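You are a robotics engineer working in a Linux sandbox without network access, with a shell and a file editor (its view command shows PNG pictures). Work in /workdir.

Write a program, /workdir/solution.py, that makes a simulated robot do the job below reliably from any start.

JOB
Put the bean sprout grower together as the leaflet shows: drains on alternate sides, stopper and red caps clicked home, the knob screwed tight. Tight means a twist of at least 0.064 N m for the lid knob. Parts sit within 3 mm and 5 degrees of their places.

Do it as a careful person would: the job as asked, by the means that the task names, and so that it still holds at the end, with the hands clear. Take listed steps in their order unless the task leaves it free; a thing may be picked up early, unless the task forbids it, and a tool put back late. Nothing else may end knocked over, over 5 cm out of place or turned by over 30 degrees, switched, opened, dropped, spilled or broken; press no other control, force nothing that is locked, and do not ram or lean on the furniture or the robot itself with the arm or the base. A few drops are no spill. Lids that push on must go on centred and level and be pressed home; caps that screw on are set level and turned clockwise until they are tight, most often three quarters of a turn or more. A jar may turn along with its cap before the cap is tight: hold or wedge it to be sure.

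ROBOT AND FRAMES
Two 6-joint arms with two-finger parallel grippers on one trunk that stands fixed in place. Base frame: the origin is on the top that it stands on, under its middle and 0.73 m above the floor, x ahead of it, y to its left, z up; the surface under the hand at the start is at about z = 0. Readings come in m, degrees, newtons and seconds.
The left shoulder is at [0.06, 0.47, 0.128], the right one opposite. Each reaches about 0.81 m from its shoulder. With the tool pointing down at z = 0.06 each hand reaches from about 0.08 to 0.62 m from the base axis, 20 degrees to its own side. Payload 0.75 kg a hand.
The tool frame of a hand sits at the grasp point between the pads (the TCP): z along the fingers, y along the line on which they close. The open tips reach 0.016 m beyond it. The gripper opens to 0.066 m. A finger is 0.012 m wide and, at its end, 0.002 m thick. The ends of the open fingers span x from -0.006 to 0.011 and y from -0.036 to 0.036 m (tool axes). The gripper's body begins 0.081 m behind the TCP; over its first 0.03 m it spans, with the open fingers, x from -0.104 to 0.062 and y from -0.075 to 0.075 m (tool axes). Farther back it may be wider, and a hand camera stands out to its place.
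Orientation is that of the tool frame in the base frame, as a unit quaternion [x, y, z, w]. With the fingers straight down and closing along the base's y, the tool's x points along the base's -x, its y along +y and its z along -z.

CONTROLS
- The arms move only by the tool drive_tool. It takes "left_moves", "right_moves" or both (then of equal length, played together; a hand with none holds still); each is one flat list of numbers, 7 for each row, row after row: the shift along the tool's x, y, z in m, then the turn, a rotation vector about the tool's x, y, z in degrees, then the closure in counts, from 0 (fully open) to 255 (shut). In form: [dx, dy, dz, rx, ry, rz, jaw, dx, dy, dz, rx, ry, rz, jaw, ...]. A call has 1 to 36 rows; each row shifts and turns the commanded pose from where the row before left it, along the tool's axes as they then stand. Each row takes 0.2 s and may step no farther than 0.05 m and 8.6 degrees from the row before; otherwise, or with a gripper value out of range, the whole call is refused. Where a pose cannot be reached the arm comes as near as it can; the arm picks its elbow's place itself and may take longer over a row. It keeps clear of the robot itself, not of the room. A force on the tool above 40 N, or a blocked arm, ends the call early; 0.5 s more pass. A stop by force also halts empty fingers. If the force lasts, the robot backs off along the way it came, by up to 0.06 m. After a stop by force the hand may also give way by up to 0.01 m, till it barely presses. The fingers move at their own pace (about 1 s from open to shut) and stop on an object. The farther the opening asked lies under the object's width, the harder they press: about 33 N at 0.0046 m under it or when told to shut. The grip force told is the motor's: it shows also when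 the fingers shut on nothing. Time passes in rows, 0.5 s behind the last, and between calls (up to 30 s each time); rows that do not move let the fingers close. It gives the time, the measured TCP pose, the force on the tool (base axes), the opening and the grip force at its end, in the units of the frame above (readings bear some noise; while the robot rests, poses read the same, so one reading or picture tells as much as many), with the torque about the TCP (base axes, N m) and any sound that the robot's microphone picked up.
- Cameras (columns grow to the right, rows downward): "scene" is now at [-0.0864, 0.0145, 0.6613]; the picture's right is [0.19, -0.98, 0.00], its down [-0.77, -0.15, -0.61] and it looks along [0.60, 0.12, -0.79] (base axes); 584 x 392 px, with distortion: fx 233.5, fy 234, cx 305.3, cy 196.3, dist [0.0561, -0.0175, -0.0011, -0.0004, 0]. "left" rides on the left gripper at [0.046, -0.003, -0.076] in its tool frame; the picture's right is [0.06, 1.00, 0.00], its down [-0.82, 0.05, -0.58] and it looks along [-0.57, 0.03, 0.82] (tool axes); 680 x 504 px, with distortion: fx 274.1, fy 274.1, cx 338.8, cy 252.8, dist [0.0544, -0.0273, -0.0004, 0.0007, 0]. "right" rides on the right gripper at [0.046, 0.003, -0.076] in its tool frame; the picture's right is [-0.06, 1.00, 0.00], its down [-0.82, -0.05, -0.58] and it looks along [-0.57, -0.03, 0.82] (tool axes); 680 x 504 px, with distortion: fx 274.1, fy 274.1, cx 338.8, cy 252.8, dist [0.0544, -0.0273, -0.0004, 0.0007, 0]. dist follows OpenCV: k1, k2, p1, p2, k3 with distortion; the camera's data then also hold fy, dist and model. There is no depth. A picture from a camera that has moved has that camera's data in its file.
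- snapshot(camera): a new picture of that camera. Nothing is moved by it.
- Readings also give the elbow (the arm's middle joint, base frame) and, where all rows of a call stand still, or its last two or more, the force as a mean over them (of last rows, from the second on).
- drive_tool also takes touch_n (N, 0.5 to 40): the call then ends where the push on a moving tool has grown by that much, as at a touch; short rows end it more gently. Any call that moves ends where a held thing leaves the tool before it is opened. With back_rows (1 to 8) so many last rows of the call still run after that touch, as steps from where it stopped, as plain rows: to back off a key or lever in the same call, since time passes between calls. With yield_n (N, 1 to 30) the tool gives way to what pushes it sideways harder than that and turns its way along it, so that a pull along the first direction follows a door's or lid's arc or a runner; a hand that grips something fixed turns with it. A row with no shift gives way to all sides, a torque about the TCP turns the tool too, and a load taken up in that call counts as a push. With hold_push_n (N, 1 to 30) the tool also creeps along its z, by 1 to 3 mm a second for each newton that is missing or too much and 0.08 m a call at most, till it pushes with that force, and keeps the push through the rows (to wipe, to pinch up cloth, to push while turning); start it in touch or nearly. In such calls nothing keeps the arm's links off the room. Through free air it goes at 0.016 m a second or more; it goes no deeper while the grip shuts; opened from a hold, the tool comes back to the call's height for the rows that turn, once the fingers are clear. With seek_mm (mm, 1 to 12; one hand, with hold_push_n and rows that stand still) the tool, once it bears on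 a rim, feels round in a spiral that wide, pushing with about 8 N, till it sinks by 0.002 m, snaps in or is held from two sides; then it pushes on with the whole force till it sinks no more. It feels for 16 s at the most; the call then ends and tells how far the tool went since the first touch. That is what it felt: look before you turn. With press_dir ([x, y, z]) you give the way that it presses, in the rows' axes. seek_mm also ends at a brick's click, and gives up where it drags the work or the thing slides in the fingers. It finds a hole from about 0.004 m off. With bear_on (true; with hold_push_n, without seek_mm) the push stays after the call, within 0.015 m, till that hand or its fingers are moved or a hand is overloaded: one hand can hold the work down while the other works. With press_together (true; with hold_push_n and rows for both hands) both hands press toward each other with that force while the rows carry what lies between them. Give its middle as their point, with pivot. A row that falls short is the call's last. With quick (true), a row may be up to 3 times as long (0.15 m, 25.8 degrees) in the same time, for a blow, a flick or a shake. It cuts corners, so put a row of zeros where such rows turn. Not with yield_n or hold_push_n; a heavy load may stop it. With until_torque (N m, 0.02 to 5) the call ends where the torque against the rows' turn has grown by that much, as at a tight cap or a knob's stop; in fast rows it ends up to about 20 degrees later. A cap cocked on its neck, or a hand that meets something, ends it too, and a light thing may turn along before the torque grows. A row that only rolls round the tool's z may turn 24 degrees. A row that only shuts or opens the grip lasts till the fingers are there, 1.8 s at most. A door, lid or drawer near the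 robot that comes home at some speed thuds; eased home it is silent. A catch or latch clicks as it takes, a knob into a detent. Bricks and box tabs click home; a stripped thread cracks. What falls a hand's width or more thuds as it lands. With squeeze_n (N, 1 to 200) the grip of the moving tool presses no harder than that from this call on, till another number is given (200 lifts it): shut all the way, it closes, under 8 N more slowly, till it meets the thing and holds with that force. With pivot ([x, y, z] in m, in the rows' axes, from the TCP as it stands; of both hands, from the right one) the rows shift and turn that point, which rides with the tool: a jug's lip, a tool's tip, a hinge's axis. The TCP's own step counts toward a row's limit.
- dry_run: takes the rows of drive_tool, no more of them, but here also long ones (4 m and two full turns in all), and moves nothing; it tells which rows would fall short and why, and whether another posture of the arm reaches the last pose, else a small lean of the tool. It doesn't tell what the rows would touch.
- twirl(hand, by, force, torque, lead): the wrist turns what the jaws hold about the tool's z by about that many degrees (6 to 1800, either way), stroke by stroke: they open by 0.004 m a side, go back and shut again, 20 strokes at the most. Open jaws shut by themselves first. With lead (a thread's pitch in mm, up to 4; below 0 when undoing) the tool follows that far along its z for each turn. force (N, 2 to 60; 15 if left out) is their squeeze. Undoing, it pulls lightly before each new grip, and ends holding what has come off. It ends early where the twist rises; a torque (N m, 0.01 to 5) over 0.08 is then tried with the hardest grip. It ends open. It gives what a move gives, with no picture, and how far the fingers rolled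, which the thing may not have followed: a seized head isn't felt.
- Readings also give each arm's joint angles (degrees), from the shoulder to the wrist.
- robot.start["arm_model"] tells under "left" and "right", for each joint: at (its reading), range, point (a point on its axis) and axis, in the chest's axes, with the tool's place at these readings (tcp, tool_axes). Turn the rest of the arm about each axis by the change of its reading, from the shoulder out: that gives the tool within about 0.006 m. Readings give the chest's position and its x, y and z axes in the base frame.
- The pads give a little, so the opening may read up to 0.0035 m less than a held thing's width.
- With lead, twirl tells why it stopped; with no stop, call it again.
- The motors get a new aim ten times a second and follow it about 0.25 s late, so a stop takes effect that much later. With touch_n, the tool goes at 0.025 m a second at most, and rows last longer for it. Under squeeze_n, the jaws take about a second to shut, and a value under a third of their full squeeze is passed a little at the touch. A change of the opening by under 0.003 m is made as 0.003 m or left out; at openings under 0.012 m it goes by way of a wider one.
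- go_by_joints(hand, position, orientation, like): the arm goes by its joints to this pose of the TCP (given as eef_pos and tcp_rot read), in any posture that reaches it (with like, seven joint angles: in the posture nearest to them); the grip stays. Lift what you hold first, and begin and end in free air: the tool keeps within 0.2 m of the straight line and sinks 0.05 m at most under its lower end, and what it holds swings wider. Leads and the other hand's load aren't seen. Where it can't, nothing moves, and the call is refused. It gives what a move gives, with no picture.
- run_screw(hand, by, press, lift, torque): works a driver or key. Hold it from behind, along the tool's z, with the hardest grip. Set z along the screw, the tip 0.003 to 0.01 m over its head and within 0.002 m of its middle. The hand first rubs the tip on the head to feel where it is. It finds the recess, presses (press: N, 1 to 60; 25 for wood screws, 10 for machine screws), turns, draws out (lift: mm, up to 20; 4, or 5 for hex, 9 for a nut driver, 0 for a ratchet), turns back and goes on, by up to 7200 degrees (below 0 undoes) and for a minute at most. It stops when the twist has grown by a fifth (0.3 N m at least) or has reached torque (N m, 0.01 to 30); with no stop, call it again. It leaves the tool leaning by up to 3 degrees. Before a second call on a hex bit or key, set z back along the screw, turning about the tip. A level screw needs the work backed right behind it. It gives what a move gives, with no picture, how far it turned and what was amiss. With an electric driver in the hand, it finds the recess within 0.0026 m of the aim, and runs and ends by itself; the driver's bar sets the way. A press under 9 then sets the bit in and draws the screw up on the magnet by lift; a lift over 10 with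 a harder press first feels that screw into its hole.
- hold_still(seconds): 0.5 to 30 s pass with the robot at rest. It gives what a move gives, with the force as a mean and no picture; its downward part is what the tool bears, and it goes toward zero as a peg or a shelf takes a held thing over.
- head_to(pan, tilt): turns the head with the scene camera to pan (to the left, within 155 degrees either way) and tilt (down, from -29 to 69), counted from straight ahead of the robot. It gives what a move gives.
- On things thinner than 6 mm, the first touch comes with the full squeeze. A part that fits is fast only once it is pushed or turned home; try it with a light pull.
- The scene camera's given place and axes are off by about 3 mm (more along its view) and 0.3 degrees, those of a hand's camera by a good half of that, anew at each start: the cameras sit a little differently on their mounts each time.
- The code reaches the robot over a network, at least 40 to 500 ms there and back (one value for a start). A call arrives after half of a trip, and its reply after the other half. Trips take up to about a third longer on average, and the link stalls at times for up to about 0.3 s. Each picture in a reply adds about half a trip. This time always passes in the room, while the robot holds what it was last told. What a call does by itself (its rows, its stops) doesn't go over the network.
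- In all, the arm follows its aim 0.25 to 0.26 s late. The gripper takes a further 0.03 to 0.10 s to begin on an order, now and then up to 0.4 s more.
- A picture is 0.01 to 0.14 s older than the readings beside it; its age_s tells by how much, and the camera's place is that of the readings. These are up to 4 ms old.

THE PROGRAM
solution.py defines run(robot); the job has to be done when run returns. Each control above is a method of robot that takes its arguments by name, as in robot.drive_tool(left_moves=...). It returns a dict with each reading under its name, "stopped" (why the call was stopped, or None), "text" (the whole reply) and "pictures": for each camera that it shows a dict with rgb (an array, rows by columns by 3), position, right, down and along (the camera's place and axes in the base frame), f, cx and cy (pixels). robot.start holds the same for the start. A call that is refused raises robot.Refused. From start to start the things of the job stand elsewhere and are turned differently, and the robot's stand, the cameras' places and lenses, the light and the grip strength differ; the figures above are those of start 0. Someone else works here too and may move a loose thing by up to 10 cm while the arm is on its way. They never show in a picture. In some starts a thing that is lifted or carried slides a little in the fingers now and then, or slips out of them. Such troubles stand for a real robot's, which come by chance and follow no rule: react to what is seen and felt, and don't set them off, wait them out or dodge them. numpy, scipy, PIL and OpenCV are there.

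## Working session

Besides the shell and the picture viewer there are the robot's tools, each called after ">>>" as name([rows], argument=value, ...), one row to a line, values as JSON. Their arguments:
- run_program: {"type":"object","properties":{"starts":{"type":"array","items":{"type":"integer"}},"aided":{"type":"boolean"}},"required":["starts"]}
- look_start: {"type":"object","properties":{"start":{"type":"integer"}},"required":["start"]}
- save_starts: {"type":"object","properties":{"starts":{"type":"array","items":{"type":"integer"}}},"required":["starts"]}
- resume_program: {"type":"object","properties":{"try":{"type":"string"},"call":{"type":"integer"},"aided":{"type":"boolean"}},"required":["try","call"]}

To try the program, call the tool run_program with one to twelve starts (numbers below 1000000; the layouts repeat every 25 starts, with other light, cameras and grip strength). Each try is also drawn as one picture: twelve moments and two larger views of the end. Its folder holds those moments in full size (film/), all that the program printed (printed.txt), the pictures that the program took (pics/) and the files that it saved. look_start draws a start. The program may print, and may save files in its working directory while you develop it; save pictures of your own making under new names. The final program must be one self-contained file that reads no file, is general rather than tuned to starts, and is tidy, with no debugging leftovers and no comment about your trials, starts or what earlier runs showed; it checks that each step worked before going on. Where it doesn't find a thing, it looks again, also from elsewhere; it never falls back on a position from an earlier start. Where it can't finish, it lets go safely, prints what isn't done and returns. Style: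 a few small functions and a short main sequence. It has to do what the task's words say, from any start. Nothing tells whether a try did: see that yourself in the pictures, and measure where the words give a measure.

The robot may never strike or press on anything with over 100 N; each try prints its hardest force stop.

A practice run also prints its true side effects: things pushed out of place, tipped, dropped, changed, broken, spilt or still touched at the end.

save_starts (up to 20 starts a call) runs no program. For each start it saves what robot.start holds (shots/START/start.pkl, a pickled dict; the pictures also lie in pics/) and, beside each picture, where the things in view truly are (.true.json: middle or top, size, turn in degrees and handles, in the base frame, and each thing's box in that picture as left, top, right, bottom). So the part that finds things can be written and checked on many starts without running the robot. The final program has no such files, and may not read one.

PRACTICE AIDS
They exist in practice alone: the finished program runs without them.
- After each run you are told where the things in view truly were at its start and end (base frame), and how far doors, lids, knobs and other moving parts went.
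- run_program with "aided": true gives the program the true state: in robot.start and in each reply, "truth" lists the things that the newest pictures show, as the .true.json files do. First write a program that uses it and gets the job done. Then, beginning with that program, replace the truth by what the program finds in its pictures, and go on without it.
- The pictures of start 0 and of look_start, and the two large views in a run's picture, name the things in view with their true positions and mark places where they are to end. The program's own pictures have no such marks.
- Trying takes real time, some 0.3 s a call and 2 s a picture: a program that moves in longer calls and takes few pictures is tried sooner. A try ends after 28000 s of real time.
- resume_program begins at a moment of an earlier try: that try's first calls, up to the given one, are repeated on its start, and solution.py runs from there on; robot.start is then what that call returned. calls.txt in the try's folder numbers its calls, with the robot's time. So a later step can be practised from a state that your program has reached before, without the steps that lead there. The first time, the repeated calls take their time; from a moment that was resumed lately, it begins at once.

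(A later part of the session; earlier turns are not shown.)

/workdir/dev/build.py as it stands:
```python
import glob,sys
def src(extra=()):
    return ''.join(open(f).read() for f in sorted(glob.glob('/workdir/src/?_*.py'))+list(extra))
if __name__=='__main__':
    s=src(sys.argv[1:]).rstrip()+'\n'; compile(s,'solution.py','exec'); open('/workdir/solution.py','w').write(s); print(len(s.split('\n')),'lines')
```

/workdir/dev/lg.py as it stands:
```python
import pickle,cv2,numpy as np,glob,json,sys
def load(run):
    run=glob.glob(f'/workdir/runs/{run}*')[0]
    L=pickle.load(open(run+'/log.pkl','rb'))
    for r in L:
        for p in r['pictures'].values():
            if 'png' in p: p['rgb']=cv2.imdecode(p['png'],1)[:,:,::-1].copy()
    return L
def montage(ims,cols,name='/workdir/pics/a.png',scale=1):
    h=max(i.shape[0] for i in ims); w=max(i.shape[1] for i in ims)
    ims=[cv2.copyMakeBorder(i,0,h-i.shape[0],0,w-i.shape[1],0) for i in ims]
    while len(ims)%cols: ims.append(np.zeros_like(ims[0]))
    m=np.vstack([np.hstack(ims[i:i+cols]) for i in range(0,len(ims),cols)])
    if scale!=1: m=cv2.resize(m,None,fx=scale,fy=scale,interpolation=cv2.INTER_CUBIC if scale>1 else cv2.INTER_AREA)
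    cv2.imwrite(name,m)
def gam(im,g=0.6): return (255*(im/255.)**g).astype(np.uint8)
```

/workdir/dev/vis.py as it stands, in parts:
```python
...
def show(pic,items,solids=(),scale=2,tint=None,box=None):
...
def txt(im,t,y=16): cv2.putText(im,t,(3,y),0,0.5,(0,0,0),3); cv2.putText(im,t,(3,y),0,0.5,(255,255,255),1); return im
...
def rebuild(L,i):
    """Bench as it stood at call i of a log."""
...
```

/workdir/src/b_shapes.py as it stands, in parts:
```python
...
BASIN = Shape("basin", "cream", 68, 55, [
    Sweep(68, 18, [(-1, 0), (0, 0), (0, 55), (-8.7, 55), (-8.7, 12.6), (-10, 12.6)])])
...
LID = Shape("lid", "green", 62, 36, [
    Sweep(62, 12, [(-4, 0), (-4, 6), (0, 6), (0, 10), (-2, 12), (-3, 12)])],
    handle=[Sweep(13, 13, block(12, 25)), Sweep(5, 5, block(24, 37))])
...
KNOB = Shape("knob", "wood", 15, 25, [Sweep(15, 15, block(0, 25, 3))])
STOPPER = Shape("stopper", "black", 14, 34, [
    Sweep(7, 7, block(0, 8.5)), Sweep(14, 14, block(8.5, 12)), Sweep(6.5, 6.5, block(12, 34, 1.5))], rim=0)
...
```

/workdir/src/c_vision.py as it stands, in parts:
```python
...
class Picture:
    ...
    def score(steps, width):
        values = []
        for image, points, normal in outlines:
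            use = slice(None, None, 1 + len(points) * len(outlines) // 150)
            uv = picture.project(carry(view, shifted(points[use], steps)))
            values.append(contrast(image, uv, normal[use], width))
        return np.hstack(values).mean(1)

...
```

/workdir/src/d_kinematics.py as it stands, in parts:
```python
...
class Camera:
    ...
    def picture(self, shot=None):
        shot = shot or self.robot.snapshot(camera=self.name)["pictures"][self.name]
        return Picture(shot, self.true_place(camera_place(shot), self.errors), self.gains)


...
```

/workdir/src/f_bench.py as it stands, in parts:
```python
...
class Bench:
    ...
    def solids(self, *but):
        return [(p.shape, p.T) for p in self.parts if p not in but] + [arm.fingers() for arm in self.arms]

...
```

```bash
cd /workdir; grep -c . runs/018*/notes.txt; grep -H -e TROUBLE -e NOT -e hunted -e "KNOB ON" -e stopped runs/018*/notes.txt | cut -c1-170
```

```text
runs/018_start0/notes.txt:199
runs/018_start1/notes.txt:341
runs/018_start12/notes.txt:403
runs/018_start2/notes.txt:381
runs/018_start20/notes.txt:393
runs/018_start4/notes.txt:365
runs/018_start7/notes.txt:44
runs/018_start9/notes.txt:194
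runs/018_start0/notes.txt:  TROUBLE the stopper does not go on 73
runs/018_start0/notes.txt:  TROUBLE the stopper does not go on 118
runs/018_start0/notes.txt:  TROUBLE the stopper does not go on 167
runs/018_start0/notes.txt:  TROUBLE the stopper does not go on 213
runs/018_start1/notes.txt:  hunted green tray [450.88 128.11  -3.64   0.05  -0.08   1.03] score 0.50
runs/018_start1/notes.txt:KNOB ON 366
runs/018_start12/notes.txt:  hunted basin [201.19  23.88   0.45  -0.     0.01   6.38] score 0.64
runs/018_start12/notes.txt:  NOT SITTING
runs/018_start12/notes.txt:  TROUBLE the knob is not seen in the hand 393
runs/018_start12/notes.txt:  TROUBLE the knob is not seen in the hand 409
runs/018_start12/notes.txt:  TROUBLE the knob is not seen in the hand 425
runs/018_start12/notes.txt:  TROUBLE the knob is not seen in the hand 442
runs/018_start2/notes.txt:  NOT SITTING
runs/018_start2/notes.txt:  TROUBLE the knob is not seen in the hand 365
runs/018_start2/notes.txt:  TROUBLE the knob is not seen in the hand 381
runs/018_start2/notes.txt:  TROUBLE the knob is not seen in the hand 400
runs/018_start2/notes.txt:  TROUBLE the knob is not seen in the hand 417
runs/018_start20/notes.txt:  TROUBLE the knob is not seen in the hand 375
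runs/018_start20/notes.txt:  TROUBLE the knob is not seen in the hand 391
runs/018_start20/notes.txt:  TROUBLE the knob is not seen in the hand 407
runs/018_start20/notes.txt:  TROUBLE the knob is not seen in the hand 424
runs/018_start4/notes.txt:  NOT SITTING
runs/018_start4/notes.txt:  NOT SITTING
runs/018_start4/notes.txt:  TROUBLE the knob is not seen in the hand 335
runs/018_start4/notes.txt:  TROUBLE the knob is not seen in the hand 349
runs/018_start4/notes.txt:  TROUBLE the knob is not seen in the hand 363
runs/018_start4/notes.txt:  TROUBLE the knob is not seen in the hand 377
runs/018_start7/notes.txt:   # 31 drive_tool stopped in row 3 (left hand): the force on the tool passed its limit at 40 N (the readings are from after the stop); the comm
runs/018_start7/notes.txt:    raise Trouble(f"the {self.side} arm has not got there ({reply['stopped'] or 'out of reach'})")
runs/018_start7/notes.txt:<run_path>.Trouble: the left arm has not got there (stopped in row 3 (left hand): the force on the tool passed its limit at 40 N (the readings a
runs/018_start9/notes.txt:  hunted stopper [409.2   -7.12  -0.06   0.06  -0.04   0.  ] score 0.57
runs/018_start9/notes.txt:  TROUBLE the stopper does not snap in 67
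runs/018_start9/notes.txt:  hunted stopper [417.53  -4.43   0.08   0.02  -0.01  -0.  ] score 0.31
runs/018_start9/notes.txt:  hunted stopper [416.79  -4.24   0.02   0.02  -0.03  -0.  ] score 0.32
runs/018_start9/notes.txt:  hunted stopper [416.45  -4.39   0.06   0.01  -0.01   0.  ] score 0.31
runs/018_start9/notes.txt:  hunted stopper [415.59  -3.97   0.04   0.01  -0.02  -0.  ] score 0.32
runs/018_start9/notes.txt:  hunted stopper [415.93  -4.28   0.01   0.02  -0.02  -0.  ] score 0.33
runs/018_start9/notes.txt:  hunted stopper [415.88  -4.41   0.06   0.02  -0.02   0.  ] score 0.31
runs/018_start9/notes.txt:  hunted stopper [415.68  -4.44   0.07   0.02  -0.01   0.  ] score 0.31
runs/018_start9/notes.txt:  hunted stopper [415.36  -4.04   0.06   0.02  -0.01  -0.  ] score 0.31
runs/018_start9/notes.txt:  TROUBLE no stopper is seen well enough to be taken 105
runs/018_start9/notes.txt:  hunted stopper [401.63  19.45   0.14  -0.    -0.01  -0.  ] score 0.25
runs/018_start9/notes.txt:  hunted stopper [399.09   8.2    0.26   0.01  -0.03  -0.  ] score 0.57
runs/018_start9/notes.txt:  hunted stopper [392.99   4.06   0.12  -0.     0.    -0.  ] score 0.44
runs/018_start9/notes.txt:  hunted stopper [393.72   4.63   0.04  -0.02  -0.02  -0.  ] score 0.37
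runs/018_start9/notes.txt:  hunted stopper [393.6    4.58  -0.08  -0.05  -0.05  -0.  ] score 0.38
runs/018_start9/notes.txt:  hunted stopper [393.59   4.31   0.    -0.02  -0.05  -0.  ] score 0.36
runs/018_start9/notes.txt:  hunted stopper [393.73   4.82  -0.08  -0.05  -0.03  -0.  ] score 0.41
runs/018_start9/notes.txt:  hunted stopper [393.92   4.54   0.03  -0.03  -0.03  -0.  ] score 0.34
runs/018_start9/notes.txt:  TROUBLE no stopper is seen well enough to be taken 139
runs/018_start9/notes.txt:  hunted stopper [393.77   5.07  -0.13  -0.05  -0.05  -0.  ] score 0.38
runs/018_start9/notes.txt:  hunted stopper [393.83   4.19   0.12  -0.01   0.01  -0.  ] score 0.33
runs/018_start9/notes.txt:  hunted stopper [393.91   4.67  -0.07  -0.05  -0.02  -0.  ] score 0.38
runs/018_start9/notes.txt:  hunted stopper [393.19   4.25   0.05  -0.03  -0.06  -0.  ] score 0.33
runs/018_start9/notes.txt:  hunted stopper [393.86   4.64  -0.09  -0.04  -0.03  -0.  ] score 0.39
runs/018_start9/notes.txt:  hunted stopper [393.88   4.68  -0.05  -0.04  -0.01  -0.  ] score 0.40
runs/018_start9/notes.txt:  hunted stopper [393.99   4.54  -0.01  -0.03  -0.06  -0.  ] score 0.36
runs/018_start9/notes.txt:  hunted stopper [393.93   4.88  -0.03  -0.03  -0.03  -0.  ] score 0.37
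runs/018_start9/notes.txt:  TROUBLE no stopper is seen well enough to be taken 172
```

```bash
cd /workdir; cat > dev/nt <<'E'
#!/bin/bash
# nt RUN START FROM_PATTERN NTH LINES
awk -v p="$3" -v n="$4" '$0~p{c++} c>=n' /workdir/runs/$1_start$2/notes.txt | head -$5 | cut -c1-190 | sed 's/  */ /g; s/\([0-9]\.[0-9]\)[0-9]*\([] ]\)/\1\2/g; s/share/sh/; s/count/n/; s/ score.*//; s/\[ /[/g; s/ \]/]/g; s/-0\.0* /0 /g' | tr '\n' ';'; echo; echo
E
chmod +x dev/nt; dev/nt 018 0 '=====' 1 45; dev/nt 018 9 '=====' 1 50; dev/nt 018 7 spot 1 10; dev/nt 018 4 '===== knob' 1 16; dev/nt 018 1 '===== knob' 1 26; grep -h -B3 "NOT SIT" runs/018*/notes.txt | cut -c1-150
```

```text
===== stopper 32;plan 19.2 left [357.0 95.3 0. 0. 0. -90.] grip 0.0 0.0 place 0.0; travel left 5 cost 0.0; find stopper [0.4 1.3 0.0 0.0 0.0 -0.] sh 0.9 n 73; at grip [-0.8 -0.5 -0.2 -0.1 0 0.2]; closed 10.6; travel left 9 cost 0.0; find stopper [-0.5 -1.4 -0.3 -4.0 0.6 -0.] sh 0.6 n 35; find basin [2.8 -0.1 -1. -0.1 0.2 -0.1] sh 0.8 n 61; find basin [2.1 0.5 -0.9 0.0 0.4 0.0] sh 0.7 n 43; aim [-1.8 -1.0 0 0.0 -0.3 -0.1] gap 7.6; aim [-0.2 0.1 0 0.2 -0.7 -0.1] gap 5.2; landing [-0.2 0.1 0 0.2 -0.7 -0.1] <198 -24 36 yaw -98 tilt 5> <197 -19 28 yaw -90 tilt 0>; sunk [1.5 1.0 7.8 0.1 -0.6 0.0]; find basin [0.7 -0.1 -1.0 0.0 0.3 0.0] sh 0.8 n 46; aim [-0.8 0.4 0 -0.1 0.0 0.0] gap 5.6; aim [0 0.0 0 -0.1 -0.1 0.0] gap 6.5; landing [0 0.0 0 -0.1 -0.1 0.0] <198 -25 37 yaw -98 tilt 4> <197 -19 28 yaw -90 tilt 0>; sunk [3.7 0.7 7.9 0.2 -1.2 -0.3]; find basin [3.8 0.0 -0.8 0.1 0.3 -0.0] sh 0.8 n 50; aim [-2.0 0.2 0 0 -0.2 -0.2] gap 4.5; aim [1.4 -0.2 0.0 -0.1 -0.6 0.0] gap 7.2; aim [-1.8 -0.4 0 -0.3 0 0.0] gap 7.4; aim [0 0.3 0 0 -0.4 0.0] gap 7.8; landing [0 0.3 0 0 -0.4 0.0] <198 -29 39 yaw -98 tilt 4> <197 -19 28 yaw -90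 tilt 0>; sunk [3.5 0.7 7.6 0.3 -1.1 -0.1]; find basin [2.1 0.0 -1. 0.0 0.3 0.1] sh 0.8 n 47; aim [-2.4 -0.7 0 0.2 -0.2 -0.1] gap 4.9; aim [2.8 0.1 0.0 0.4 -1.4 -0.3] gap 6.2; aim [0.8 1.3 0.0 0.7 -1.0 -0.4] gap 6.7; aim [0.9 1.0 0.0 0.7 -0.8 -0.4] gap 7.9; aim [-0.5 -0.8 0 0.2 -0.5 -0.3] gap 7.9; landing [1.4 0.1 0.0 0.3 -0.9 -0.4] <198 -32 40 yaw -99 tilt 4> <197 -19 28 yaw -90 tilt 0>; sunk [3.1 0.9 7.6 0.3 -1.1 0.0]; find basin [-2.3 -0.1 -0.9 0.0 0.3 -0.0] sh 0.8 n 49; aim [2.2 -0.1 0.0 0.0 0.1 0.2] gap 7.0; aim [0.5 -0.3 0. -0.1 0.7 -0.2] gap 8.6; landing [0.5 -0.3 0. -0.1 0.7 -0.2] <197 -30 39 yaw -99 tilt 4> <197 -19 28 yaw -90 tilt 0>; sunk [3.0 1.4 7.2 0.3 -0.7 0.0]; TROUBLE the stopper does not go on 73; travel left 11 cost 0.0; travel left 9 cost 0.0;plan 19.9 left [359.2 94.0 0. 0 0 -90.1] grip 0.0 0.0 place 0.0; travel left 9 cost 0.0; find stopper [-2.6 1.2 0.1 0 0.1 -0.] sh 0.9 n 73;

===== stopper 32;plan 21.5 left [467.3 46.8 0. 0. 0. -90.] grip -105.0 4.9 place 0.0; travel left 17 cost 0.0; find stopper [0.5 0 0 0 0.0 -0.] sh 0.0 n 0; travel left 4 cost 0.0; hunted stopper [409.2 -7.1 0 0.0 0 0.];plan 21.0 right [409.2 -7.1 0. 0. 0. -90.] grip -14.9 4.9 place 29.999999999999996; travel left 21 cost 0.0; travel right 23 cost 0.0; find stopper [0.4 1.1 -0.1 0.0 0.0 -0.] sh 0.9 n 74; at grip [-0.2 -1.2 -0.8 0.0 0 -0.1]; closed 10.6; travel right 9 cost 0.0; find stopper [1.0 0.2 -0.1 1.5 -0.1 0.] sh 0.6 n 32; find basin [0.5 1.3 -1.2 0.6 0 -0.1] sh 0.9 n 110; find basin [2.6 1.0 0.3 -0.2 -1.5 1.2] sh 0.6 n 57; aim [-2.2 -2.0 0.0 1.5 0.8 -0.8] gap 5.7; aim [-0.1 -2.0 0 0.1 0.1 -0.0] gap 7.4; aim [0.1 1.2 0.0 0.7 0 -0.3] gap 8.0; aim [0.0 0.6 0.0 0.5 0.0 -0.1] gap 8.3; landing [0.0 0.6 0.0 0.5 0.0 -0.1] <199 11 39 yaw -63 tilt 1> <197 10 28 yaw -91 tilt 0>;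 sunk [-0.8 0.4 1.0 0.4 0.1 -0.3]; push [-0.9 0.6 0.7 0.4 0.1 -0.4] [0.7, -2.5, 4.5]; push [-1.2 1.1 0.5 0.6 0.3 -0.4] [-1.4, -3.8, 11.3]; push [-2.4 1.6 0.1 0.8 0.6 -0.3] [0.2, -1.4, 16.6]; push [-3.4 1.7 0 0.9 0.9 -0.4] [-1.8, -4.4, 20.2]; push [-3.9 2. -0.4 1.2 1.1 -0.4] [-2.0, -6.1, 23.7]; push [-4.6 2.2 -1.7 1.5 1.4 -0.4] [-2.8, -5.8, 24.2]; push [-5.5 2.7 -4.0 1.7 1.6 -0.3] [-2.5, -7.7, 25.2]; push [-6. 3.1 -5. 1.8 1.8 -0.3] [-2.8, -9.4, 27.5]; # 67 drive_tool None ['heard: snap']; push [-7.9 2.9 -7.7 1.9 1.9 -0.0] [-2.9, -5.9, 32.5]; TROUBLE the stopper does not snap in 67; travel right 12 cost 0.0; travel right 23 cost 0.0;plan 21.0 right [411.1 -0.4 0. 0. 0. -89.0] grip 135.0 4.9 place 0.0; travel right 11 cost 0.0; find stopper [8.4 6.0 0.1 0. 0.0 0.] sh 0.3 n 28; travel right 5 cost 0.0; hunted stopper [417.5 -4.4 0.0 0.0 0 -0.];plan 21.1 right [417.5 -4.4 0. 0 0 -90.] grip 150.0 4.9 place 0.0; travel right 5 cost 0.0; find stopper [1.1 -1.4 -0.1 0.0 0.0 0.] sh 0.3 n 29; travel right 5 cost 0.0; hunted stopper [416.7 -4.2 0.0 0.0 0 -0.];plan 21.1 right [416.7 -4.2 0. 0 0 -90.] grip 150.0 4.9 place 0.0; travel right 5 cost 0.0; find stopper [1.1 -1. -0.1 0.0 0.0 -0.] sh 0.3 n 30; travel right 5 cost 0.0; hunted stopper [416.4 -4.3 0.0 0.0 0 0.];

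spot [200. -48. 0. 0. 0. -90.];plan 5.0 left [248.0 -64.9 0. 0 0 -90.7] grip -1.4033418597069752e-14 0.0 place 0.0; travel left 12 cost 0.0; find basin [-1.5 0.7 -0.5 0.1 -0.1 -0.0] sh 0.9 n 137; at grip [0.3 0.6 0.9 0 0.3 -0.2]; closed 8.9; travel left 3 cost 0.0; # 31 drive_tool stopped in row 3 (left hand): the force on the tool passed its limit at 40 N (the readings are from after the stop); the commanded pose is now the measured one ['stops so ;Traceback (most recent call last):; File "solution.py", line 1468, in run;

===== knob 326;plan 23.5 right [466.6 -7.3 0. 0. 0. -90.] grip 135.0 14.9 place 59.99999999999999; travel right 13 cost 0.0; find knob [1.8 -0.1 -0.9 0.1 0.0 -0.] sh 0.9 n 66; at grip [0.9 -0.1 1.6 0.0 -0.1 -0.0]; closed 27.2; travel right 10 cost 0.2; find knob [-2.7 2.0 0.6 0.7 -0.4 0.] sh 0.3 n 18; find knob [-2.7 2.0 0.6 1.1 -0.1 -0.] sh 0.3 n 18; TROUBLE the knob is not seen in the hand 335; travel right 10 cost 0.0; travel right 11 cost 0.0;plan 23.5 right [466.9 -10.4 0. 0 0 -90.1] grip 135.0 14.9 place 59.99999999999999; travel right 12 cost 0.0; find knob [-2.6 1.6 -0.8 0.1 0 0.] sh 0.7 n 54; at grip [-0.7 -0.4 -1.2 0.2 0 -0.0];

===== knob 351;plan 22.4 right [473.0 -52.7 0. 0 0 -90.] grip -75.0 10.0 place 90.0; travel right 27 cost 0.0; find knob [1.9 -4.0 -0.2 0 0 -0.] sh 0.7 n 55; at grip [0.5 0 -0.6 -0.1 0.1 0.0]; closed 28.1; travel right 38 cost 0.3; find knob [1.2 -0.3 0.1 -0.4 0.1 -0.] sh 0.4 n 26; find knob [1.2 -0.3 0.1 -0.3 -0.2 0.] sh 0.5 n 34; find lid [-0.1 0.1 0.2 0.1 0.2 -0.6] sh 1.0 n 68; find lid [0.7 -0.1 0.1 0 0.2 0.0] sh 1.0 n 59; aim [0.7 0.7 0 0.1 -0.3 -0.4] gap 8.4; aim [0.0 -0.7 0. -0.2 -0.2 -0.3] gap 6.0; aim [0.2 0.2 0 0.0 -0.4 -0.3] gap 5.5; landing [0.2 0.2 0 0.0 -0.4 -0.3] <205 -20 255 yaw -3 tilt 1> <206 -19 219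 yaw -90 tilt 0>; sunk [-0.5 0.5 3.6 0.7 0 -0.4];KNOB ON 366;

  down [-0.28  0.67 -0.73  0.13 -0.27 -0.16]
  travel left 10 cost 0.0
  find mesh [-1.02  0.03  0.21  0.56 -0.92  0.66] share 0.90 count 19 score 0.53
  NOT SITTING
--
  travel left 9 cost 0.0
  find mesh [ 0.68  1.84  0.64 -2.43  1.58  1.3 ] share 0.80 count 43 score 0.24
  sits [ 0.68  1.84  0.64 -2.43  1.58  1.3 ] <203 -17 107 yaw 90 tilt 0>
  NOT SITTING
--
  down [-0.43  1.25 -0.18  0.14 -0.12  0.04]
  travel left 10 cost 0.0
  find mesh [0.15 0.26 0.11 0.65 0.3  0.41] share 0.95 count 18 score 0.47
  NOT SITTING
--
  down [-0.28  0.64  0.59  0.18  0.2   0.14]
  travel left 10 cost 0.0
  find mesh [ 0.96 -0.18  0.49 -0.69  0.48  0.52] share 0.90 count 18 score 0.42
  NOT SITTING
```

```bash
cd /workdir/dev; cat > q6.py <<'E'
from vis import *
ims=[]
def add(run,pred,n,shapes,full=False):
    L=load(run); k=[i for i,r in enumerate(L) if r['pictures'] and 'state' in r and pred(i,r)]
    for i in [k[j] for j in n]:
        b=rebuild(L,i+1); c=list(L[i]['pictures'])[0]; arm=getattr(b,c); pic=arm.camera.picture(L[i]['pictures'][c])
        for a in b.arms: a.joints,_,_,a.width=L[i]['state']['arms'][a.side]
        items=[(p.shape,p.T) for p in b.parts if p.shape in shapes]
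        im=show(pic,items,b.solids(),scale=1)
        if not full: im=cv2.resize(im[100:352,170:510],None,fx=2,fy=2,interpolation=cv2.INTER_CUBIC)
        ims.append(txt(im,'%s %d'%(run,i)))
held=lambda name:(lambda i,r:any(h[1] and h[1][0]==name for h in r['state']['hands'].values()))
add('018_start0',held('stopper'),(0,1),(STOPPER,BASIN),True)
add('018_start4',held('knob'),(0,),(KNOB,LID))
add('018_start1',held('knob'),(0,),(KNOB,LID))
montage(ims,2)
L=load('018_start7')
for r in L[26:]:
    if 'left_eef_pos' in r: print(r['n'],r['left_eef_pos'],r['left_contact_force'],r['left_joint angles'],r['state']['arms']['left'][1],len(r['kw']['left_moves'])//7)
E
python3 q6.py
```

```text
26 [0.181, -0.0608, 0.0432] [-1.3, 5.2, 0.9] [76.6, 44.1, 0.0, 57.2, 1.5, 79.1, -14.2] [-76.5   44.6   57.14  -1.66  78.25  13.9 ] 5
27 [0.181, -0.0607, 0.0424] [-3.2, 11.8, -0.2] [76.6, 44.5, 0.0, 56.6, 1.6, 79.6, -14.7] [-76.5   44.72  56.34  -1.7   78.72  14.37] 2
28 [0.1819, -0.0632, 0.0436] [-1.0, 7.3, 0.6] [76.6, 44.8, 0.0, 55.9, 1.5, 79.7, -14.2] [-76.62  44.72  56.21  -1.7   78.19  14.02] 2
29 [0.1814, -0.0644, 0.0436] [0.4, 1.5, 2.7] [76.7, 44.8, 0.0, 55.9, 1.4, 79.4, -14.1] [-76.62  44.72  56.21  -1.7   78.19  14.02] 1
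30 [0.1792, -0.0602, 0.0606] [-1.0, 3.3, -12.6] [76.7, 44.7, 0.0, 52.8, 1.8, 84.7, -14.3] [-76.62  42.28  52.39  -1.7   83.55  14.02] 3
31 [0.1582, -0.0492, 0.0445] [-5.1, 13.1, -3.0] [78.9, 42.4, 0.0, 60.2, 1.2, 80.5, -11.5] [-81.4   38.72  66.56  -1.7   73.94   8.33] 8
```

View /workdir/pics/a.png

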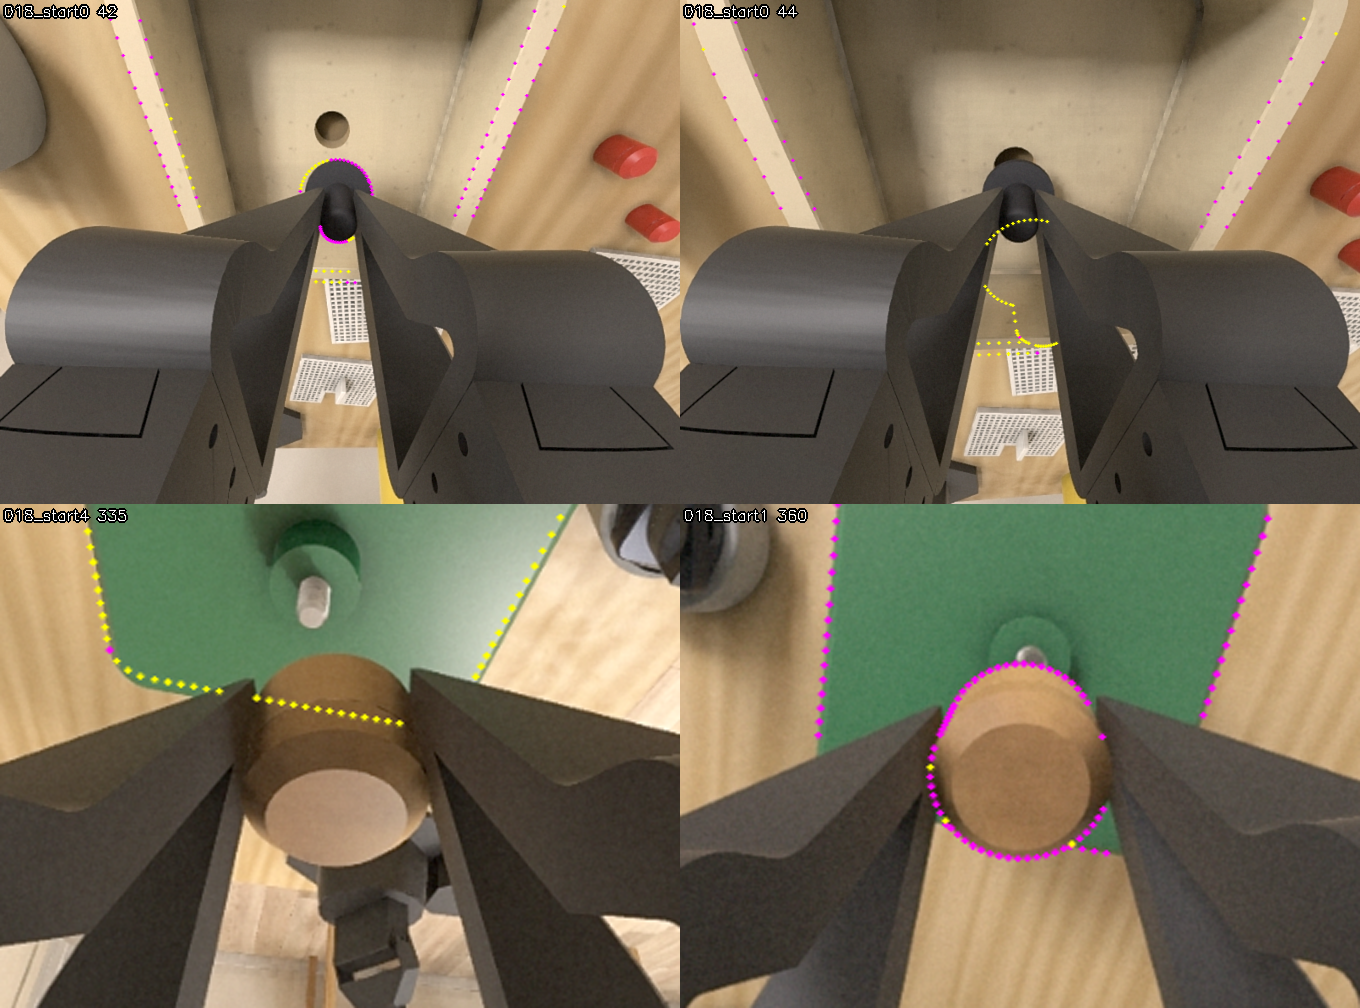

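```bash
cd /workdir; ls; wc -l src/*.py dev/*.py
```

```text
dev
pics
runs
shots
solution.py
src
start0
    62 src/a_geometry.py
   155 src/b_shapes.py
   295 src/c_vision.py
   142 src/d_kinematics.py
   193 src/e_arm.py
   198 src/f_bench.py
   144 src/g_job.py
   248 src/h_place.py
    50 dev/base.py
     5 dev/build.py
    16 dev/c1.py
    13 dev/c2.py
    14 dev/c3.py
    32 dev/c4.py
     9 dev/c5.py
    25 dev/c6.py
     3 dev/ed.py
    59 dev/fake.py
   106 dev/geo.py
    24 dev/kin.py
    16 dev/lg.py
    54 dev/logger.py
     4 dev/m.py
    20 dev/p1.py
    18 dev/q1.py
    26 dev/q2.py
    16 dev/q3.py
     7 dev/q4.py
    14 dev/q5.py
    19 dev/q6.py
    12 dev/t1.py
    25 dev/t10.py
    20 dev/t11.py
    29 dev/t2.py
    30 dev/t3.py
    23 dev/t4.py
    19 dev/t5.py
    15 dev/t6.py
     9 dev/t7.py
    13 dev/t8.py
    27 dev/t9.py
    14 dev/v1.py
    11 dev/v10.py
    20 dev/v11.py
    22 dev/v12.py
    12 dev/v13.py
    13 dev/v14.py
     8 dev/v15.py
    21 dev/v2.py
    15 dev/v3.py
    12 dev/v4.py
    36 dev/v5.py
     8 dev/v6.py
    16 dev/v7.py
    36 dev/v8.py
    15 dev/v9.py
    53 dev/vis.py
    23 dev/x1.py
    26 dev/x2.py
    41 dev/x3.py
  2611 total
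```

```bash
cd /workdir; cat src/a_geometry.py src/b_shapes.py
```

```text
"""Puts the bean sprout grower together. Lengths are in mm and angles in degrees."""
import contextlib
import itertools

import cv2
import numpy as np
from scipy.optimize import least_squares
from scipy.spatial.transform import Rotation

inv, norm = np.linalg.inv, np.linalg.norm


# ---------------------------------------------------------------- poses

def pose(x=0.0, y=0.0, z=0.0, rx=0.0, ry=0.0, rz=0.0):
    """The 4 x 4 matrix of a shift and a rotation vector."""
    T = np.eye(4)
    T[:3, :3] = cv2.Rodrigues(np.radians([rx, ry, rz]))[0]
    T[:3, 3] = x, y, z
    return T


def vector(T):
    """The shift and the rotation vector of a pose."""
    return np.r_[T[:3, 3], Rotation.from_matrix(T[:3, :3]).as_rotvec(degrees=True)]


def carry(T, points):
    return points @ T[:3, :3].T + T[:3, 3]


def carry_balls(T, balls):
    return np.c_[carry(T, balls[:, :3]), balls[:, 3]]


def yaw_of(T):
    return np.degrees(np.arctan2(T[1, 0] - T[0, 1], T[0, 0] + T[1, 1]))


def tilt_of(T):
    return np.degrees(np.arccos(np.clip(T[2, 2], -1, 1)))


def level(T, z=0.0):
    """The pose set upright at a height."""
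    return pose(T[0, 3], T[1, 3], z, rz=yaw_of(T))


def facing(T):
    """A square part's pose, counted so that its x points to the robot's right."""
    return T @ pose(rz=90 * round((-90 - yaw_of(T)) / 90))


def apart(A, B):
    """The distance of two poses over the table."""
    return norm(A[:2, 3] - B[:2, 3])


def wrap(angle, period=360):
    return (angle + period / 2) % period - period / 2


# ---------------------------------------------------------------- shapes

class Sweep:
    """A profile of (offset, height) corners, swept round a rounded rectangle."""

    def __init__(self, half, radius, profile, centre=(0, 0)):
        self.core = np.ones(2) * half - radius
        self.radius, self.centre = radius, np.array(centre, float)
        self.profile = np.array(profile, float)
        step = np.diff(self.profile, axis=0)
        self.faces = np.c_[step[:, 1], -step[:, 0]] / norm(step, axis=1)[:, None]

    def offset(self, P):
        d = abs(P[..., :2] - self.centre) - self.core
        return norm(np.maximum(d, 0), axis=-1) + np.minimum(d.max(-1), 0) - self.radius

    def distance(self, P):
        """How far points are from it; all that lies under its walls counts as solid."""
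        offset, top = self.offset(P), self.profile[:, 1].max()
        if self.profile[-1, 1] < top:
            offset = np.maximum(offset, self.profile[-2, 0] - offset)
        d = np.stack([offset, P[..., 2] - top], -1)
        return norm(np.maximum(d, 0), axis=-1) + np.minimum(d.max(-1), 0)

    def inside(self, P):
        offset = self.offset(P)
        hit = np.zeros(offset.shape, bool)
        for (o0, z0), (o1, z1) in zip(self.profile, self.profile[1:]):
            if z0 != z1:
                t = (P[..., 2] - z0) / (z1 - z0)
                hit ^= (t >= 0) & (t < 1) & (offset < o0 + t * (o1 - o0))
        return hit

    def outline(self):
        """Points of the rectangle's core and the outward normals there."""
        points, normals = [], []
        for k in range(4):
            out = np.array([np.cos(k * np.pi / 2), np.sin(k * np.pi / 2)])
            along = np.array([-out[1], out[0]])
            reach, length = self.core[k % 2], self.core[1 - k % 2]
            count = int(length / 2.2)
            for t in (np.arange(count) + 0.5) / max(count, 1) * 2 - 1:
                points.append(out * reach + along * length * t)
                normals.append(out)
            count = min(int(self.radius), 4) if length else min(int(2 * self.radius), 14)
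            for a in (np.arange(count) + 0.5) / max(count, 1) * np.pi / 2:
                points.append(out * reach + along * length)
                normals.append(out * np.cos(a) + along * np.sin(a))
        return np.array(points) + self.centre, np.array(normals)

    def rings(self):
        """For each convex corner of the profile: its points and the normals of both faces."""
        core, out = self.outline()
        ones = np.ones(len(core))
        for (offset, z), a, b in zip(self.profile[1:], self.faces, self.faces[1:]):
            if a[0] * b[1] - a[1] * b[0] > 0:
                yield (np.c_[core + out * (self.radius + offset), z * ones],
                       np.c_[out * a[0], a[1] * ones], np.c_[out * b[0], b[1] * ones],
                       np.c_[-out[:, 1], out[:, 0], 0 * ones],
                       ones * (min(a[0], b[0]) >= 0))

    def flanks(self, eye):
        """The upright outlines of the rounded corners as seen from the eye."""
        walls = [(a, b) for a, b in zip(self.profile, self.profile[1:])
                 if a[0] == b[0] and b[1] > a[1] + 2]
        for signs in itertools.product((-1, 1), repeat=2):
            axis = self.centre + self.core * signs
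            view = eye[:2] - axis
            for ((offset, z0), (_, z1)), side in itertools.product(walls, (-1, 1)):
                radius = self.radius + offset
                angle = np.arctan2(view[1], view[0]) + side * np.arccos(min(1, radius / norm(view)))
                out = np.array([np.cos(angle), np.sin(angle)])
                if norm(view) > 1.3 * radius and min(out * signs) > 0:
                    for z in np.linspace(z0, z1, 4 + int((z1 - z0) / 4))[1:-1]:
                        yield (*(axis + out * radius), z, 0, 0, 1, *-out, 0, 1)


class Shape:
    """A kind of part, with its origin under its middle and its x toward the drain or notch."""

    def __init__(self, name, colour, half, height, sweeps, handle=(), rim=9):
        self.name, self.colour, self.half, self.height = name, colour, half, height
        self.sweeps, self.handle, self.rim, self.round = sweeps, list(handle), rim, half < 20
        self.reach = np.hypot(1.42 * half, height) + 3
        self.waist = np.mean([sweep.profile[:, 1].max() for sweep in sweeps]) * 0.6
        rings = [np.concatenate(column) for column in zip(*(r for s in sweeps for r in s.rings()))]
        points, a, b = rings[:3]
        free = ~self.inside(points + 0.5 * (a - b)) & ~self.inside(points + 0.5 * (b - a))
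        self.ring = [column[free] for column in rings]
        spread = [0] if self.round else np.linspace(20 - half, half - 20, 4)
        self.balls = np.array([(x, y, 18, 20) for x in spread for y in spread], float)

    def inside(self, P):
        return np.any([sweep.inside(P) for sweep in self.sweeps + self.handle], axis=0)

    def distance(self, P):
        return np.min([sweep.distance(P) for sweep in self.sweeps + self.handle], axis=0)

    def edges(self, eye):
        """Rows of point, tangent, way to the lit side and whether it bounds the whole part."""
        points, a, b, tangent, outer = self.ring
        view = (eye - points) / norm(eye - points, axis=1)[:, None]
        fa, fb = (a * view).sum(1), (b * view).sum(1)
        contour = fa * fb < 0
        crease = (np.minimum(fa, fb) > 0.15) & (a[:, 2] > 0.99) & (abs(b[:, 2]) < 0.01)
        inward = np.where(contour[:, None], -(a + b), -b)
        rows = np.c_[points, tangent, inward, outer * contour][contour | crease]
        flanks = [row for sweep in self.sweeps for row in sweep.flanks(eye)]
        return np.vstack([rows] + flanks)


def block(z0, z1, bevel=0.0):
    """The profile of a plain block, with a bevel round its top."""
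    top = [(0, z1 - bevel), (-bevel, z1)] if bevel else [(0, z1)]
    return [(-1, z0), (0, z0)] + top + [(-bevel - 1, z1)]


def tray_shape(name, colour):
    shell = Sweep(62, 12, [(-4, 0), (-4, 7), (0, 7), (0, 44), (-3, 44), (-3, 8), (-4, 8)])
    return Shape(name, colour, 62, 44, [shell], rim=3)


PIPE_X, FLOOR, NESTING = 36.0, 8.0, 6.0
BASIN = Shape("basin", "cream", 68, 55, [
    Sweep(68, 18, [(-1, 0), (0, 0), (0, 55), (-8.7, 55), (-8.7, 12.6), (-10, 12.6)])])
GREEN = tray_shape("green tray", "green")
BLUE = tray_shape("blue tray", "blue")
TRAYS = GREEN, BLUE
MESH = Shape("mesh", "white", 56, 24, [
    Sweep((39, 56), 0, block(0, 5.3), (-17, 0)),
    Sweep((17, 21.5), 0, block(0, 5.3), (39, 34.5)),
    Sweep((17, 21.5), 0, block(0, 5.3), (39, -34.5))], handle=[Sweep((18, 3.5), 0, block(5, 25))])
LID = Shape("lid", "green", 62, 36, [
    Sweep(62, 12, [(-4, 0), (-4, 6), (0, 6), (0, 10), (-2, 12), (-3, 12)])],
    handle=[Sweep(13, 13, block(12, 25)), Sweep(5, 5, block(24, 37))])
CAP = Shape("cap", "red", 9, 24, [Sweep(9, 9, block(0, 24, 2.5))])
KNOB = Shape("knob", "wood", 15, 25, [Sweep(15, 15, block(0, 25, 3))])
STOPPER = Shape("stopper", "black", 14, 34, [
    Sweep(7, 7, block(0, 8.5)), Sweep(14, 14, block(8.5, 12)), Sweep(6.5, 6.5, block(12, 34, 1.5))], rim=0)


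class Fingers:
    """The room that a hand's fingers and body take, in its tool frame, with a margin."""
    reach = 175

    def __init__(self, width):
        self.width = width

    def inside(self, P):
        depth, y = 17 - P[..., 2], abs(P[..., 1]) - self.width / 2
        body = (depth > 98) & (abs(P[..., 0] + 20) < 83) & (abs(P[..., 1]) < 75)
        return body | ((depth > 0) & (depth < 100) & (abs(P[..., 0]) < np.minimum(7 + 0.3 * depth, 26))
                       & (y > 0.08 * depth) & (y < 3.5 + 0.45 * depth))
```

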